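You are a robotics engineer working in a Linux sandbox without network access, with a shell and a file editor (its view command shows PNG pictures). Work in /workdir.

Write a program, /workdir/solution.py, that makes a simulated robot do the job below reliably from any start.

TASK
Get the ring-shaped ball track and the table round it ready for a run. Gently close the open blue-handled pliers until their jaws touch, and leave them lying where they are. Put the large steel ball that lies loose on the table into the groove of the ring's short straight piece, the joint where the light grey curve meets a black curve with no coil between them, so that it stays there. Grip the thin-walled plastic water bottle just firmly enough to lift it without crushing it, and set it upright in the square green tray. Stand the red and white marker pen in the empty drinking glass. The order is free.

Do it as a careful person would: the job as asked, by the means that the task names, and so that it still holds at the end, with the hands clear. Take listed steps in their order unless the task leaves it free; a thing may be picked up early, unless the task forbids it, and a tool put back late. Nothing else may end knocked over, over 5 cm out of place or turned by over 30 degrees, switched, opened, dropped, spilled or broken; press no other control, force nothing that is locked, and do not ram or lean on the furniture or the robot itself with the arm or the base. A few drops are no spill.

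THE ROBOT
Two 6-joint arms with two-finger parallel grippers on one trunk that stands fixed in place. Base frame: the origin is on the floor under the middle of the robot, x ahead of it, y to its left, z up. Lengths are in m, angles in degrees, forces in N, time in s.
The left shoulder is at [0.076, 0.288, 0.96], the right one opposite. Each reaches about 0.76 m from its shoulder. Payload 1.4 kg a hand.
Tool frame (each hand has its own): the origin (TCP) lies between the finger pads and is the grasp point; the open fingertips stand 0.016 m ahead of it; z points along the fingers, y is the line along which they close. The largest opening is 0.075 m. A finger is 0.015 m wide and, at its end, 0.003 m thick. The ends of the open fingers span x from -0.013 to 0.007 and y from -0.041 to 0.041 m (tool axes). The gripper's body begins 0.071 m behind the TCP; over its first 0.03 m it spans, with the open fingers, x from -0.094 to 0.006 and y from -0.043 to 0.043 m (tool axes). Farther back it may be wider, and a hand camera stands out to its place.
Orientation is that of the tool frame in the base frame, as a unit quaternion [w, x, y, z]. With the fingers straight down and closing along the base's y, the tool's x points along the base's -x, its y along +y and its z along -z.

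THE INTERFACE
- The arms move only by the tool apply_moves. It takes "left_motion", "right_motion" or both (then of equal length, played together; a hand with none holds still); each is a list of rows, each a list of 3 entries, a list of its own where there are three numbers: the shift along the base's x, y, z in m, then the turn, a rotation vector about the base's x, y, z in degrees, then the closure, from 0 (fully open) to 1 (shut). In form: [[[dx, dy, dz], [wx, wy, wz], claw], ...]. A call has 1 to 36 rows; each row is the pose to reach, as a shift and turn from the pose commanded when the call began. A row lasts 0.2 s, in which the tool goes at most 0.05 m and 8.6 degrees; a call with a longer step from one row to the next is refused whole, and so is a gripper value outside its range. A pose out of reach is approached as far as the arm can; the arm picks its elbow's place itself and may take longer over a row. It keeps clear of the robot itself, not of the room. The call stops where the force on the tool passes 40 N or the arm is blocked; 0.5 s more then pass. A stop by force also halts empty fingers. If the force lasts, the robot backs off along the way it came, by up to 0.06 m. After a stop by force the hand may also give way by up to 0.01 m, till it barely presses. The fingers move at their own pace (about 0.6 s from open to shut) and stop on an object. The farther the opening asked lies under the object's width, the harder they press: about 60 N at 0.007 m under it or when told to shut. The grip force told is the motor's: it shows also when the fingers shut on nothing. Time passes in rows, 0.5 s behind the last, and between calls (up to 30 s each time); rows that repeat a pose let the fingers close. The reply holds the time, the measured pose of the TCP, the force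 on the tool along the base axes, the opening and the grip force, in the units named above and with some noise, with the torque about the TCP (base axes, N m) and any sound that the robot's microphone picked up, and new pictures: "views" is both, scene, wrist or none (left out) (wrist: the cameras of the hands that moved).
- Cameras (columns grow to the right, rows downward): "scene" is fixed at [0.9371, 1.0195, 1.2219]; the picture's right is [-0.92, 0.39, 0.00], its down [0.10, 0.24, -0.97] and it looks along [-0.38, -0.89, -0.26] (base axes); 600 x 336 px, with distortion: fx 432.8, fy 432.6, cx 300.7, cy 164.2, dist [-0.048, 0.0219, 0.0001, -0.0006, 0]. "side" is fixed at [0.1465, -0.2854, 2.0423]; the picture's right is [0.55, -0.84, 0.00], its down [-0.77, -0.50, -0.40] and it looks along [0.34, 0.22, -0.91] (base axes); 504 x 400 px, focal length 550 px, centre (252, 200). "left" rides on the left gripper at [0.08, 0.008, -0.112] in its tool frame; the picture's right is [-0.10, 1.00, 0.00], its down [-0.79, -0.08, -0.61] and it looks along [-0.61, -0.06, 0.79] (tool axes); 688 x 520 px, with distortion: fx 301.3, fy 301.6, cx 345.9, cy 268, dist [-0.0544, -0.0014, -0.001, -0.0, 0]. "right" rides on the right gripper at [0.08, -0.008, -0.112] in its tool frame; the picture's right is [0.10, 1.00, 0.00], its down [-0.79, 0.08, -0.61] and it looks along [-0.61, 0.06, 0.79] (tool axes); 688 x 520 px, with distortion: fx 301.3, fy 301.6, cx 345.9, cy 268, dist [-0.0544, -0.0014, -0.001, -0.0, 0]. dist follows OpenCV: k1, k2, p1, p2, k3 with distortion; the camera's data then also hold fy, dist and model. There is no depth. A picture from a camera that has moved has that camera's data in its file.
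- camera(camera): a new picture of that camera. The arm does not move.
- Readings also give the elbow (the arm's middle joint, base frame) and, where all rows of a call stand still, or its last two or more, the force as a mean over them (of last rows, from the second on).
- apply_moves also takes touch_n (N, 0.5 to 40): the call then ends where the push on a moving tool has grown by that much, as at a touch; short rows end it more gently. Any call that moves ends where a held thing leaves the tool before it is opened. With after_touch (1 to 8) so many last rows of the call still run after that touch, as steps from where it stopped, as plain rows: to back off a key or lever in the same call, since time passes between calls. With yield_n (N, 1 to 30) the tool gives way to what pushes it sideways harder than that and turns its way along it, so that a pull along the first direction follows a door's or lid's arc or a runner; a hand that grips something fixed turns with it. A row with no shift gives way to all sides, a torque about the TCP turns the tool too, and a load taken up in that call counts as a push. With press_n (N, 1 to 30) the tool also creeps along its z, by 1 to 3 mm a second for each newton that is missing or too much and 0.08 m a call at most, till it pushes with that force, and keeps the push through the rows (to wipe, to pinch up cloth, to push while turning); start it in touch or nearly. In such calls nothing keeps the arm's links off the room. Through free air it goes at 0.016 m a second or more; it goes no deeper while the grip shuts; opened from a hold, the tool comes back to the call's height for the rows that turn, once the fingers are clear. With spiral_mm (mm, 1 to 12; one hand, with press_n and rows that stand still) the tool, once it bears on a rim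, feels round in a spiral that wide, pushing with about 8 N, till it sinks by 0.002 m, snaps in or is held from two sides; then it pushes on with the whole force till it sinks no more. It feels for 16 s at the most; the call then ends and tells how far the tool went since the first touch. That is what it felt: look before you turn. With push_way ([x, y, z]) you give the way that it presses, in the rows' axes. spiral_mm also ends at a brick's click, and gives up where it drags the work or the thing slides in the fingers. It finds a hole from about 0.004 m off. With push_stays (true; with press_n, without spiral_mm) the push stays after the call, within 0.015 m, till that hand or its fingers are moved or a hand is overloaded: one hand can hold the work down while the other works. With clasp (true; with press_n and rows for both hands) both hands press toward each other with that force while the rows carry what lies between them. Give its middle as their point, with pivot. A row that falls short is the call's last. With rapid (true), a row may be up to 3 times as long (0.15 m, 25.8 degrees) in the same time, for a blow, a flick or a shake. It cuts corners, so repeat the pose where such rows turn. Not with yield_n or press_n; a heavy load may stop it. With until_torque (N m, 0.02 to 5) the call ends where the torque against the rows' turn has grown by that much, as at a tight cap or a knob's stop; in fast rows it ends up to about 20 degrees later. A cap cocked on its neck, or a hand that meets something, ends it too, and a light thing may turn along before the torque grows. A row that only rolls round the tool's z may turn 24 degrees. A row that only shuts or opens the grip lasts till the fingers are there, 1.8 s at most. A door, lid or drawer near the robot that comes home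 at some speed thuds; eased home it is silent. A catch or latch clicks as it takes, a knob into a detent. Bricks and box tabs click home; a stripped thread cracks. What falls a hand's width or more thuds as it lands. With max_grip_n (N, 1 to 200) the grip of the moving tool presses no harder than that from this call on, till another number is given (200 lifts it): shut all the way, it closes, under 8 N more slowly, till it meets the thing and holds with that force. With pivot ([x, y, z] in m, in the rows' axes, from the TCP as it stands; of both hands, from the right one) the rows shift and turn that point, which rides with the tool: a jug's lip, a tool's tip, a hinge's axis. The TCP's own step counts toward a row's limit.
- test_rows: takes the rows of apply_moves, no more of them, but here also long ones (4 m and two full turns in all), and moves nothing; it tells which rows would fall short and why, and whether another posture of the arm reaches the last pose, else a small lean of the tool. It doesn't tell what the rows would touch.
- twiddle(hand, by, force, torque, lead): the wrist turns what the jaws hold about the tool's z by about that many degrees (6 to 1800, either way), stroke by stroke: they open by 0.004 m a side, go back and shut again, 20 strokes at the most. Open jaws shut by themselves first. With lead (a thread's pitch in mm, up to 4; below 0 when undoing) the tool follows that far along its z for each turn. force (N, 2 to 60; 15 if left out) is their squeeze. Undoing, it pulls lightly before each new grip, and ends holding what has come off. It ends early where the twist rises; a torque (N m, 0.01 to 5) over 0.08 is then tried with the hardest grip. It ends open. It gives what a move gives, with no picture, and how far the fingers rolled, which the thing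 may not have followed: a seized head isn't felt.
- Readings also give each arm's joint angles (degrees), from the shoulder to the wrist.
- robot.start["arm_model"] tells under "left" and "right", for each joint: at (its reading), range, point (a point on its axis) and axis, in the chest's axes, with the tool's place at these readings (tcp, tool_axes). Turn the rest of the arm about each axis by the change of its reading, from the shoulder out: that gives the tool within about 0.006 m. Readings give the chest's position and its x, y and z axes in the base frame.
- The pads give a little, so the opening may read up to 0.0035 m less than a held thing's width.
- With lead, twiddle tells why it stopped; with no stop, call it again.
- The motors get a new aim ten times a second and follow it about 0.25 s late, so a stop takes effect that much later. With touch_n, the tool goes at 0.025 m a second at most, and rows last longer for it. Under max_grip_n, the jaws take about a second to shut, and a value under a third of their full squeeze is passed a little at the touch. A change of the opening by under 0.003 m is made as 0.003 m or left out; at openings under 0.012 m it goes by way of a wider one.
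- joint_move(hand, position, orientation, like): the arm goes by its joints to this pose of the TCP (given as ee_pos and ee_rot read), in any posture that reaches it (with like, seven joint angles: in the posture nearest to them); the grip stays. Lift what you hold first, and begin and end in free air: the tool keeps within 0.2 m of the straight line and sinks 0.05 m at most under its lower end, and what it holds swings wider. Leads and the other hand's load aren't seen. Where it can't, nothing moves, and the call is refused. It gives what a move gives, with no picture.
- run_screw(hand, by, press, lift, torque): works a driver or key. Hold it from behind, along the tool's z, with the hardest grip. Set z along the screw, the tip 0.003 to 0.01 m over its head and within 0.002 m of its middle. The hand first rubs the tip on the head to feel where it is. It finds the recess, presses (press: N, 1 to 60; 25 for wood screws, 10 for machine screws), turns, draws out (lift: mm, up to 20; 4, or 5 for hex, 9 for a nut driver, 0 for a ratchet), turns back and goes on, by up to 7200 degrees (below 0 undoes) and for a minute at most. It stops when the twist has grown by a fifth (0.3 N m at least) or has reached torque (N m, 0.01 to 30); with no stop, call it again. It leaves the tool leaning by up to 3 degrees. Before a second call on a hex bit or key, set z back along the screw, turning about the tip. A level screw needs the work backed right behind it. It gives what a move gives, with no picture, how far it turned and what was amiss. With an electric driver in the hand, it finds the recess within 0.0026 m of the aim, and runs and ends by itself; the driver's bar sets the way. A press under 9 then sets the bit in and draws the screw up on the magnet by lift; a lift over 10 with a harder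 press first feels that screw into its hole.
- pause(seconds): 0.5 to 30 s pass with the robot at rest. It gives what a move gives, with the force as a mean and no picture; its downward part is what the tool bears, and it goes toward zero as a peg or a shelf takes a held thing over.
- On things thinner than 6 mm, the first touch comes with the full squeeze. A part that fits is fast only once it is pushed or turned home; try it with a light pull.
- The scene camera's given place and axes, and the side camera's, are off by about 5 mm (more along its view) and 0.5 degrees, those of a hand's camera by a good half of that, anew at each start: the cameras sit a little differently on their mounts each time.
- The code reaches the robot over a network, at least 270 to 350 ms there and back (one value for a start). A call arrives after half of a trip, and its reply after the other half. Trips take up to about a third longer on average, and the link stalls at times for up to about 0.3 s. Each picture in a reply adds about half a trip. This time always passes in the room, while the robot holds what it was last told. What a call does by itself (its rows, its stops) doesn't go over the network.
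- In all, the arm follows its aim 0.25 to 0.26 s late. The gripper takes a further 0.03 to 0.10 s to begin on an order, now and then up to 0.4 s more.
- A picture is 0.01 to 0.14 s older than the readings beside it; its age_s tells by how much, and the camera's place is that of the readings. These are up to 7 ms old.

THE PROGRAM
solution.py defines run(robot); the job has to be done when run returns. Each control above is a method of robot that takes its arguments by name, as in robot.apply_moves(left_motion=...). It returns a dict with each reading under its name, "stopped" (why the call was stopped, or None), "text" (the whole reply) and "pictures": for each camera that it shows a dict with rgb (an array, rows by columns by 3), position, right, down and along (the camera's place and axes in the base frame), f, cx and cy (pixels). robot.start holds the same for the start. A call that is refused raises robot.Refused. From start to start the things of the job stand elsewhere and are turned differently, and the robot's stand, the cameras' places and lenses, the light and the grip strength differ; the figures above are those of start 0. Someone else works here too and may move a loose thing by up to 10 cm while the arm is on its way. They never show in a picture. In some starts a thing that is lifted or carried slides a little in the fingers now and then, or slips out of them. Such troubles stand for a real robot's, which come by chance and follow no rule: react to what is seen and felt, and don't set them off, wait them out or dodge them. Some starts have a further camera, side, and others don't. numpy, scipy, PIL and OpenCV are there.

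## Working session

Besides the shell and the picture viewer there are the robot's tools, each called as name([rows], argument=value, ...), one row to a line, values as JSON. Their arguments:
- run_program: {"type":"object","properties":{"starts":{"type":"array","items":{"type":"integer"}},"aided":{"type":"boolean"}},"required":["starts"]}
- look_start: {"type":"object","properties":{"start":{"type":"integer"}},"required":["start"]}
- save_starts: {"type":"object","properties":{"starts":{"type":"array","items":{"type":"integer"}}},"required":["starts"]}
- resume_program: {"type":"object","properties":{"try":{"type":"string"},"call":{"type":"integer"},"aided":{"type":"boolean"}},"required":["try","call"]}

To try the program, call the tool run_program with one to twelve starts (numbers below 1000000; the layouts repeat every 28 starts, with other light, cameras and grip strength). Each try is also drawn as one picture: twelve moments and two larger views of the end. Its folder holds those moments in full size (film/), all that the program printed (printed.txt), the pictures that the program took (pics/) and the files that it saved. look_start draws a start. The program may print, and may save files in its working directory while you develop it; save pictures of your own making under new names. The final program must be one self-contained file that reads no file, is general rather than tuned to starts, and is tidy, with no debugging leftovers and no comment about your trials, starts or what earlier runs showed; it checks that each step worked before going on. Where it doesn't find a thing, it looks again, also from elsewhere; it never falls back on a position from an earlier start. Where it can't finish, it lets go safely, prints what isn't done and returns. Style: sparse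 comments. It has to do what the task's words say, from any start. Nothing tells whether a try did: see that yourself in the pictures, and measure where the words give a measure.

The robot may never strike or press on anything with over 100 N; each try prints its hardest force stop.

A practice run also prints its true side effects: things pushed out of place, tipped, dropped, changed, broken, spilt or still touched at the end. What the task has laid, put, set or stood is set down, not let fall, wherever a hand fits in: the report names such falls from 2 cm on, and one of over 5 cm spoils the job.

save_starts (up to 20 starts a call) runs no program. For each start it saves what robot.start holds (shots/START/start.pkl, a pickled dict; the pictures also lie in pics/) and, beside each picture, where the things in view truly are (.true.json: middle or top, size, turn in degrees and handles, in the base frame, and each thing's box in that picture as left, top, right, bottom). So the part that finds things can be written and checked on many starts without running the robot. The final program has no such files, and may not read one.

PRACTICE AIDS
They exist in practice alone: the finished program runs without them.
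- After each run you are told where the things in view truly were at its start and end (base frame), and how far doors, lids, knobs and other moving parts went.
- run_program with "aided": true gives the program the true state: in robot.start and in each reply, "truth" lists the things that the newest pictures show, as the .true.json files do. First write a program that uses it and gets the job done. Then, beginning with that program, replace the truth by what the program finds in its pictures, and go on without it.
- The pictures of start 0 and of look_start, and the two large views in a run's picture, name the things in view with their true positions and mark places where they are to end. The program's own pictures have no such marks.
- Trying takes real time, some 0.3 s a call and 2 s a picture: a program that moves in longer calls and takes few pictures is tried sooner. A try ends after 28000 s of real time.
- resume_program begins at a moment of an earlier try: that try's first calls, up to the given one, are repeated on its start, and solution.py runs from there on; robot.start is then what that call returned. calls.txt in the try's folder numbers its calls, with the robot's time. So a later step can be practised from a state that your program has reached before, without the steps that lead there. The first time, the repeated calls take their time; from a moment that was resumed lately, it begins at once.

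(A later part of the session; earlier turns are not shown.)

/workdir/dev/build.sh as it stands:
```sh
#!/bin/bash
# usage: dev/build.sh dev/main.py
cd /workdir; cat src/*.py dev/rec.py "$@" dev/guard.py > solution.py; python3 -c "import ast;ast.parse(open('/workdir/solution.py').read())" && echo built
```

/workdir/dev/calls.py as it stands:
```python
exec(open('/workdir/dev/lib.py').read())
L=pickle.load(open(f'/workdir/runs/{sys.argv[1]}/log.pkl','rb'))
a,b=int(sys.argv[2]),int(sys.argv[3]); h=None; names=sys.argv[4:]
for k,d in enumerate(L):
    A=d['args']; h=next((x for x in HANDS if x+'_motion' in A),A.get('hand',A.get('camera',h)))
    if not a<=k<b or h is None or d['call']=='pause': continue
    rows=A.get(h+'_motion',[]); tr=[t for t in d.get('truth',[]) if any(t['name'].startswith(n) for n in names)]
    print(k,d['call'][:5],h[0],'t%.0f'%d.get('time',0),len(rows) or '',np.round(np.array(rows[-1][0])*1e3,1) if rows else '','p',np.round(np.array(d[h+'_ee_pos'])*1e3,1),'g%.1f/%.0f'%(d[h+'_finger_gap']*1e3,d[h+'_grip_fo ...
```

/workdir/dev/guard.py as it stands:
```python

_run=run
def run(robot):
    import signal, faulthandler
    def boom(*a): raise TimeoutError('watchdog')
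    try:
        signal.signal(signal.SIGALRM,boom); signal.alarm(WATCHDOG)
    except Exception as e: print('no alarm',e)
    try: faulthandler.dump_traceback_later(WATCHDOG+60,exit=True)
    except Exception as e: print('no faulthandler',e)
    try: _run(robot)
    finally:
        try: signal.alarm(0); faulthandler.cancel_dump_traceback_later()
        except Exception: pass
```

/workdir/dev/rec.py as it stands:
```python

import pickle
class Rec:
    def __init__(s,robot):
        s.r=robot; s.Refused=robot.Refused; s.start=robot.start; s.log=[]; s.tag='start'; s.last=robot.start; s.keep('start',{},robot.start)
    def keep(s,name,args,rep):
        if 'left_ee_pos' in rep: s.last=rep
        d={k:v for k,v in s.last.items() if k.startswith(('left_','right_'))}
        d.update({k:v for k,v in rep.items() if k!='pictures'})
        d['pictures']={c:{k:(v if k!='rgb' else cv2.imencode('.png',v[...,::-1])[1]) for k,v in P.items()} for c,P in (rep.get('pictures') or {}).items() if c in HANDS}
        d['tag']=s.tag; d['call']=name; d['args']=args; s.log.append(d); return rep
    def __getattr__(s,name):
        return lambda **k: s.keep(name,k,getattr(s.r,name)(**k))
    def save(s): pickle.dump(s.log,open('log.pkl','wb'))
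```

```bash
cd /workdir && cat src/a_kin.py; sed -n 1,95p src/d_solids.py
```

```text
"""Closes the pliers, seats the ball, stands the pen in the glass and sets the bottle in the tray."""
from collections import Counter
from contextlib import suppress
from dataclasses import dataclass
from itertools import combinations, product

import cv2
import numpy as np
from scipy.sparse.csgraph import dijkstra
from scipy.spatial import Delaunay
from scipy.spatial.transform import Rotation

HANDS = ("left", "right")
SIDE = {"left": 1.0, "right": -1.0}
UP = np.array([0.0, 0.0, 1.0])

# Shapes of the things, in metres.
BALL_RADIUS = 0.009
PEN_RADIUS, PEN_HALF = 0.009, 0.068
GLASS_RADIUS, GLASS_TOP, GLASS_FLOOR = 0.039, 0.092, 0.011
BOTTLE_RADIUS, BOTTLE_TOP, LID_RADIUS, LID_HEIGHT = 0.032, 0.216, 0.014, 0.206
TRAY_HALF, TRAY_TOP = 0.05, 0.02
# One handle of the shut pliers, from the pivot.
HANDLE = np.array([[-0.0185, 0.0104], [-0.0240, 0.0135], [-0.0326, 0.0179], [-0.0410, 0.0214], [-0.0494, 0.0244],
                   [-0.0574, 0.0262], [-0.0654, 0.0272], [-0.0730, 0.0269], [-0.0805, 0.0258], [-0.0873, 0.0243],
                   [-0.0920, 0.0232]])
STRAIGHT, CURVE_RADIUS, GROOVE_HEIGHT = 0.04, 0.15, 0.051
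# Corners of the track's cross-section: inward from the groove, height, and the side that is solid.
TRACK_CORNERS = [(-0.033, 0.0, 1), (-0.033, 0.041, 1), (-0.01, 0.063, -1), (0.0095, 0.054, -1), (0.0235, 0.0385, -1),
                 (0.0235, 0.0, -1)]


class Failed(Exception):
    """A step did not work out."""


class NoWay(Failed):
    """No clear way was found for a step."""


class Blocked(Failed):
    """The loaded arm stayed too far from its command, which the robot then gave up."""


def unit(v):
    return v / np.maximum(np.linalg.norm(v, axis=-1, keepdims=True), 1e-12)


def norm(v):
    return np.linalg.norm(v, axis=-1)


def turn(axis, degrees):
    a = np.radians(np.asarray(degrees, float))
    i, j = (axis + 1) % 3, (axis + 2) % 3
    m = np.zeros(a.shape + (3, 3))
    m[..., axis, axis] = 1
    m[..., i, i] = m[..., j, j] = np.cos(a)
    m[..., j, i] = np.sin(a)
    m[..., i, j] = -np.sin(a)
    return m


def level(degrees):
    return turn(2, degrees)[..., 0]


def bearing(v):
    return np.degrees(np.arctan2(v[..., 1], v[..., 0]))


def inverted(m):
    return np.swapaxes(m, -1, -2)


def rotvec(m):
    return Rotation.from_matrix(m).as_rotvec()


def rotmat(v):
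    return Rotation.from_rotvec(v).as_matrix()


def grid(*axes):
    return np.array(list(product(*axes)), float)


def circle(radius, count=24):
    return radius * level(np.arange(count) * 360 / count)[:, :2]


# ---------------------------------------------------------------- kinematics

# Joints, in degrees: yaw, shoulder, elbow, wrist pitch, wrist swing, roll.
LOWER = np.array([-148.0, -88, 13.8, -88, -88, -118])
UPPER = np.array([148.0, 118, 175, 88, 88, 118])
UPPER_ARM = np.array([0, 0, 0.264])
FOREARM = np.array([0.245, 0, 0.06])
WRIST = np.array([0, 0, -0.074])
TOOL = np.array([0.044, 0, 0.1663])
SHOULDER = np.array([0.02, 0, 0])
FINGERS_DOWN = np.diag([-1.0, 1, -1])


def arm_base(hand):
    return np.array([0.06, 0.3 * SIDE[hand], 0.96])


def from_reading(hand, r):
    s = SIDE[hand]
    return np.array([-s * r[0], r[1], r[3], r[4], s * (r[5] - 90), s * r[6]])


def to_reading(hand, q):
    s = SIDE[hand]
    return [float(a) for a in (-s * q[0], q[1], 0, q[2], q[3], 90 + s * q[4], s * q[5])]


def links(hand, q):
    """Origin and axes of the upper arm, forearm, wrist and tool."""
    yaw, shoulder, elbow, pitch, swing, roll = np.moveaxis(np.asarray(q, float), -1, 0)
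    base = turn(2, yaw)
    r1 = base @ turn(1, shoulder)
    r2 = base @ turn(1, shoulder + elbow - 90)
    r3 = base @ turn(1, shoulder + elbow + pitch - 180)
    r4 = r3 @ turn(0, swing) @ turn(2, roll) @ FINGERS_DOWN
    p1 = arm_base(hand) + base @ SHOULDER
    p2 = p1 + r1 @ UPPER_ARM
    p3 = p2 + r2 @ FOREARM
    return (p1, r1), (p2, r2), (p3, r3), (p3 + r3 @ WRIST + r4 @ TOOL, r4)


def forward(hand, q):
    return links(hand, q)[3]


def inverse(hand, p, r):
    """Elbow-up joint angles for tool poses; NaN where out of reach."""
    w = p - r @ TOOL - arm_base(hand)
    yaw = bearing(w)
    m = turn(2, -yaw) @ r @ FINGERS_DOWN
    lean = np.arctan2(m[..., 0, 2], m[..., 2, 2])
    lean = np.where(lean > np.pi / 2, lean - 2 * np.pi, lean)
    swing = -np.arcsin(np.clip(m[..., 1, 2], -1, 1))
    roll = np.arctan2(m[..., 1, 0], m[..., 1, 1])
    out = norm(w[..., :2]) - SHOULDER[0] - WRIST[2] * np.sin(lean)
    up = w[..., 2] - WRIST[2] * np.cos(lean)
    a, b = norm(UPPER_ARM), norm(FOREARM)
    cosine = (out**2 + up**2 - a * a - b * b) / (2 * a * b)
    bend = np.arccos(np.where(np.abs(cosine) <= 1, cosine, np.nan))
    shoulder = np.arctan2(out, up) - np.arctan2(b * np.sin(bend), a + b * np.cos(bend))
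    elbow = bend + np.arctan2(FOREARM[2], FOREARM[0])
    rest = np.stack([shoulder, elbow, lean + np.pi - shoulder - elbow, swing, roll], -1)
    return np.concatenate([yaw[..., None], np.degrees(rest)], -1)


def tool_axes(heading, tilt, roll=0.0, swing=0.0):
    """Fingers tilted from straight down toward the heading."""
    return turn(2, heading) @ turn(1, -np.asarray(tilt)) @ turn(0, swing) @ turn(2, roll) @ FINGERS_DOWN


# ---------------------------------------------------------------- obstacles

# The robot is covered by balls (x, y, z, radius); a solid is a function that gives the distance to it.
FINGER = np.array([[x, radius, z, radius]
                   for z, back, radius in ((0.014, -0.007, 0.002), (0.007, -0.012, 0.002), (-0.003, -0.02, 0.003),
                                           (-0.015, -0.032, 0.004), (-0.029, -0.05, 0.007), (-0.046, -0.082, 0.012))
                   for x in np.linspace(back + radius, 0.007 - radius, 3 if z > -0.01 else 4)])
PALM = np.r_[grid(np.linspace(-0.082, -0.006, 4), np.linspace(-0.038, 0.038, 4), [-0.073], [0.015]),
             grid([-0.044], [0], [-0.1, -0.125, -0.15, -0.175], [0.032]), [[-0.083, 0, -0.098, 0.02]],
             grid([0.02, 0.05], [0], [-0.13], [0.015]), grid([0.086], [-0.008, 0.008], [-0.12], [0.019])]
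UPPER_ARM_BALLS = grid([0], [0], [0.1, 0.18, 0.264], [0.05])
FOREARM_BALLS = np.r_[grid([0.05, 0.1, 0.15, 0.2], [0], [0.06], [0.042]), [[0.245, 0, 0.06, 0.04]]]
WRIST_BALLS = np.array([[0, 0, -0.074, 0.038], [0.065, 0, -0.074, 0.036], [0.04, 0, -0.03, 0.03]])
LOADS = {
    None: np.zeros((0, 4)),
    "ball": np.array([[0, 0, BALL_RADIUS, BALL_RADIUS]]),
    "pen": grid(np.linspace(PEN_RADIUS - PEN_HALF, PEN_HALF - PEN_RADIUS, 11), [0], [PEN_RADIUS], [PEN_RADIUS]),
    "bottle": np.r_[np.c_[circle(0.026, 10), np.full((10, 2), 0.006)], grid([0], [0], np.arange(0.033, 0.13, 0.024), [0.033]),
                    [[0, 0, 0.16, 0.025], [0, 0, 0.198, 0.02]]],
}


def moved(balls, p, r):
    centres = p[..., None, :] + balls[:, :3] @ inverted(r)
    return np.concatenate([centres, np.broadcast_to(balls[:, 3:], centres.shape[:-1] + (1,))], -1)


def finger_balls(gap):
    one = FINGER + [0, gap / 2, 0, 0]
    return np.r_[one, one * [1, -1, 1, 1]]


def post(a, b, radius, height, wall=None):
    """An upright solid around the line from a to b on the table; hollow if its wall's thickness is given."""
    def distance(points):
        along, offset = (b - a)[:2], (points - a)[..., :2]
        share = np.clip(offset @ along / (along @ along + 1e-12), 0, 1)
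        side = norm(offset - share[..., None] * along) - radius
        side = side if wall is None else np.abs(side + wall / 2) - wall / 2
        above = points[..., 2] - a[2] - height
        return np.where((side > 0) & (above > 0), np.hypot(side, above), np.maximum(side, above))

    return distance


def track_solid(ring):
    corners = np.array(TRACK_CORNERS)[:, :2]
    normals = unit(np.diff(corners, axis=0))[:, ::-1] * [-1, 1]

    def distance(points):
        local = (points - ring.point(0, CURVE_RADIUS + STRAIGHT / 2)) @ turn(2, ring.yaw)
        inward = CURVE_RADIUS - norm(np.maximum(np.abs(local[..., :2]) - STRAIGHT / 2, 0))
        section = np.stack([inward, local[..., 2]], -1)
        return (section @ normals.T - np.sum(corners[:-1] * normals, 1)).max(-1)

    return distance


def solids_of(name, thing):
    point, at = thing.point, thing.at
    if name == "ring":
        reach = CURVE_RADIUS + STRAIGHT / 2
        coils = [point(-reach, reach), point(reach, reach), point(0, 2 * reach)]
        return [track_solid(thing), post(point(0, reach), point(0, reach), 0.11, 0.07),
                post(point(-0.031, -0.013), point(-0.031, -0.02), 0.007, 0.073),
                post(point(-0.031, 0.019), point(-0.031, 0.019), 0.007, 0.06)] + [post(c, c, 0.045, 0.08) for c in coils]
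    if name == "tray":
        corners = [point(*corner) for corner in (TRAY_HALF - 0.002) * np.array([[1, 1], [1, -1], [-1, -1], [-1, 1]])]
        return [post(corners[k - 1], corners[k], 0.002, TRAY_TOP) for k in range(4)]
    if name == "bottle":
        return [post(at, at, radius, height) for radius, height in ((BOTTLE_RADIUS, 0.14), (0.027, 0.17), (0.018, BOTTLE_TOP))]
    if name == "glass":
        return [post(at, at, GLASS_RADIUS + 0.001, GLASS_TOP, wall=0.004)]
    if name == "pen":
        return [post(point(-0.06), point(0.06), PEN_RADIUS, 2 * PEN_RADIUS)]
    if name == "standing pen":
        return [post(point(0.02), point(0.05), 0.014, 0.135)]
    if name in ("ball", "seated ball"):
        return [post(at, at, BALL_RADIUS, 2 * BALL_RADIUS)]
    handles = [[point(*handle[k]) for k in (0, 4, 7, -1)] for handle in pliers_handles(thing.opening)]
    return [post(at, point(0.034), 0.01, 0.008)] + [post(h[k], h[k + 1], 0.005, 0.01) for h in handles for k in range(3)]


def balls_solid(balls):
    def distance(points):
        squares = np.sum(points**2, -1)[..., None] - 2 * points @ balls[:, :3].T + np.sum(balls[:, :3] ** 2, 1)
        return (np.sqrt(np.abs(squares)) - balls[:, 3]).min(-1)

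    return distance


def clearance(balls, solids):
    return np.min([(solid(balls[..., :3]) - balls[..., 3]).min(-1) for solid in solids], 0)
```

```bash
cd /workdir && export OMP_NUM_THREADS=1; python3 dev/calls.py 031_start2800 146 166 "large steel" "straight track"; for r in runs/031_*; do echo $r; grep -E "tilt|push" $r/printed.txt | cut -c1-110; done
```

```text
147 camer l t0   p [631.8 192.4 861.1] g11.0/0 F [-7  1  0]  [([0.656, 0.193, 0.809], 26), ([0.655, 0.192, 0.791], -10.0), ([0.654, 0.187, 0.781], 0)] 
148 apply l t363 4 [ 10.6  -2.9 -24.3] p [642.6 189.2 837.8] g11.0/0 F [-8  1  0]  [([0.656, 0.193, 0.809], 26), ([0.655, 0.192, 0.791], -10.0), ([0.654, 0.187, 0.781], 0)] 
150 apply l t366 4 [ 2.8 -0.3 -6.6] p [645.1 188.6 832.9] g11.0/0 F [-9  1  0]  [([0.656, 0.193, 0.809], 24), ([0.655, 0.192, 0.791], -10.0), ([0.655, 0.187, 0.781], 0)] 
152 apply l t374 29 [-19.3   7.  -24.8] p [635.3 189.  824.2] g10.8/0 F [-4  1  3]  [([0.66, 0.191, 0.808], 63), ([0.66, 0.191, 0.791], -9.0), ([0.659, 0.186, 0.781], 0)] 
154 apply l t378 6 [ 9.8 -4.1 23.6] p [636.3 189.  825. ] g11.0/0 F [5 0 1]  [([0.661, 0.191, 0.808], 68), ([0.661, 0.191, 0.791], -9.0), ([0.66, 0.186, 0.781], 0)] 
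155 apply l t384 29 [-18.   5. -30.] p [634.2 191.6 812.9] g11.0/1 F [-5  0  3]  [([0.663, 0.194, 0.808], 75), ([0.663, 0.193, 0.791], -9.0), ([0.662, 0.188, 0.781], 0)] 
157 apply l t388 6 [16.8 -3.4 18.3] p [634.5 191.7 813.9] g11.0/0 F [-1 -1  0]  [([0.663, 0.194, 0.808], 73), ([0.663, 0.193, 0.791], -9.0), ([0.662, 0.188, 0.781], 0)] 
158 apply l t390 8 [-2.6  0.3 50.4] p [628.  192.5 849.5] g11.0/0 F [10  0 -2]  [([0.656, 0.195, 0.844], 73), ([0.657, 0.194, 0.826], -9.0), ([0.656, 0.189, 0.817], 2)] 
159 apply l t395 17 [-316.9  204.2  169.7] p [ 319.5  396.4 1032.6] g11.0/0 F [4 0 2]  [([0.809, 0.336, 0.76], 135), ([0.678, 0.238, 0.771], 44.0)] SOUND
160 joint l t396   p [ 319.2  394.5 1031.6] g11.0/0 F [4 1 3]  [([0.809, 0.336, 0.76], 135), ([0.678, 0.238, 0.771], 44.0)] 
161 apply l t397 2 [0. 0. 0.] p [ 317.9  394.5 1030.4] g75.0/0 F [2 0 2]  [([0.809, 0.336, 0.76], 135), ([0.678, 0.238, 0.771], 44.0)] 
162 joint r t398   p [ 316.  -394.  1031.8] g75.0/0 F [0 0 0]  [([0.809, 0.336, 0.76], 135), ([0.678, 0.238, 0.771], 44.0)] 
163 apply l t403 21 [ 42.2 -98.8  27.6] p [ 358.5  295.  1058.2] g75.0/0 F [-1  2 -1]  [([0.809, 0.336, 0.76], 135), ([0.678, 0.238, 0.771], 44.0)] 
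164 apply l t408 21 [ -13.1 -186.5   67.5] p [ 346.   110.7 1125.4] g75.0/0 F [ 0  2 -1]  [([0.809, 0.336, 0.76], 135), ([0.678, 0.238, 0.771], 44.0)] 
runs/031_start2800
152   tilt 22 gap 0.011 ball [1, 1, 18] g [0.655, 0.192] -10.0 c [0.554, 0.266]
155   push 5 -7.6 [-9.1  0.9] ball [0, 0, 17] g [0.661, 0.191] -9.0 c [0.553, 0.266]
158   push 24 -11.4 [-2.1  2.7] ball [0, 1, 17] g [0.663, 0.193] -9.0 c [0.55, 0.266]
runs/031_start2801
149   tilt 16 gap 0.0094 ball [-1, 1, 18] g [0.62, 0.153] -10.0 c [0.518, 0.231]
152   push 5 -2.3 [-0.1  0.1] ball [0, 1, 18] g [0.62, 0.153] -10.0 c [0.518, 0.231]
155   push 24 -5.6 [-0.  -1.2] ball [0, 0, 14] g [0.62, 0.153] -10.0 c [0.518, 0.231]
runs/031_start2804
149   tilt 22 gap 0.0106 ball [0, 1, 18] g [0.655, 0.191] -10.0 c [0.554, 0.266]
152   push 5 -5.2 [-3.1  0. ] ball [-1, 1, 18] g [0.656, 0.191] -10.0 c [0.554, 0.266]
155   push 24 -5.0 [-0.7  1. ] ball [-1, 1, 15] g [0.655, 0.191] -9.0 c [0.554, 0.266]
runs/031_start2805
157   tilt 14 gap 0.01 ball [0, 1, 18] g [0.619, 0.225] -9.0 c [0.518, 0.301]
160   push 5 -1.8 [ 1.4 -0.1] ball [0, 1, 18] g [0.619, 0.225] -9.0 c [0.518, 0.301]
163   push 24 -5.4 [-0.1 -0.6] ball [0, 0, 14] g [0.619, 0.225] -9.0 c [0.518, 0.301]
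runs/031_start2807
158   tilt 14 gap 0.009 ball [-1, 2, 18] g [0.619, 0.223] -9.0 c [0.518, 0.301]
161   push 5 -4.4 [2.4 0.8] ball [0, 1, 18] g [0.619, 0.223] -9.0 c [0.518, 0.301]
164   push 24 -6.3 [-0.6 -1.3] ball [-1, 1, 14] g [0.619, 0.223] -9.0 c [0.518, 0.301]
runs/031_start2809
151   tilt 10 gap 0.0104 ball [1, 1, 18] g [0.585, 0.192] -10.0 c [0.483, 0.266]
154   push 5 -2.2 [ 0.1 -1.2] ball [1, 0, 17] g [0.585, 0.192] -10.0 c [0.483, 0.266]
157   push 24 -4.3 [-0.9 -1. ] ball [1, 0, 14] g [0.585, 0.192] -9.0 c [0.483, 0.266]
runs/031_start2822
253   tilt 24 gap 0.0118 ball [2, 1, 18] g [0.655, 0.121] -10.0 c [0.554, 0.195]
256   push 5 -3.1 [-0.8 -0.1] ball [1, 1, 17] g [0.655, 0.12] -9.0 c [0.554, 0.195]
259   push 24 -6.7 [-0.4 -0.7] ball [1, 0, 13] g [0.655, 0.121] -9.0 c [0.554, 0.195]
runs/031_start2823
161   tilt 26 gap 0.0115 ball [-1, 1, 18] g [0.657, 0.12] -9.0 c [0.554, 0.195]
164   push 5 -4.5 [-0.8 -0.7] ball [-1, 1, 18] g [0.657, 0.12] -9.0 c [0.554, 0.195]
167   push 24 -6.9 [ 0.3 -0.4] ball [-1, 0, 13] g [0.657, 0.12] -9.0 c [0.554, 0.195]
runs/031_start3003
163   tilt 14 gap 0.0091 ball [-1, 2, 18] g [0.619, 0.224] -10.0 c [0.518, 0.301]
166   push 5 -3.5 [-1.4  1. ] ball [-1, 2, 18] g [0.619, 0.224] -10.0 c [0.518, 0.301]
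169   push 24 -5.4 [-0.3 -1.5] ball [-2, 0, 14] g [0.619, 0.225] -10.0 c [0.518, 0.301]
runs/031_start3006
155   tilt 10 gap 0.0089 ball [2, 1, 18] g [0.584, 0.192] -10.0 c [0.483, 0.266]
158   push 5 -3.8 [-2.8  1. ] ball [0, 1, 18] g [0.585, 0.192] -10.0 c [0.483, 0.266]
161   push 24 -5.7 [-0.1 -0.3] ball [1, 0, 14] g [0.584, 0.192] -10.0 c [0.483, 0.266]
runs/031_start3012
162   tilt 17 gap 0.0101 ball [-4, 1, 19] g [0.619, 0.226] -9.0 c [0.518, 0.301]
165   push 5 -6.9 [-6.   0.2] ball [-5, 1, 18] g [0.62, 0.226] -10.0 c [0.518, 0.301]
168   push 24 -3.9 [ 0.1 -1.7] ball [-5, 1, 16] g [0.62, 0.226] -9.0 c [0.518, 0.301]
207   tilt 16 gap 0.0091 ball [-5, 1, 16] g [0.62, 0.226] -9.0 c [0.518, 0.301]
210   push 5 -2.3 [1.1 1.5] ball [-5, 1, 16] g [0.62, 0.226] -9.0 c [0.518, 0.301]
213   push 24 -1.7 [ 0.3 -0.2] ball [-5, 0, 16] g [0.62, 0.226] -9.0 c [0.518, 0.301]
runs/031_start3025
164   tilt 14 gap 0.0092 ball [-1, 1, 18] g [0.62, 0.157] -10.0 c [0.518, 0.231]
167   push 5 -1.6 [0.7 0.3] ball [-1, 2, 18] g [0.62, 0.156] -10.0 c [0.518, 0.231]
171   push 24 -4.5 [-1.1 -1.7] ball [0, 1, 15] g [0.619, 0.156] -10.0 c [0.518, 0.231]
```

```bash
cd /workdir; dev/build.sh dev/y6.py; python3 - <<'E'
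import random
random.seed(2200)
print([28*random.randrange(1000,35000)+l for l in (3,4,5,13,16,17,19,21,22,24,25,27)])
E
```

```text
built
[648595, 255588, 721117, 947953, 900776, 462241, 448467, 179753, 634138, 830056, 255497, 516151]
```

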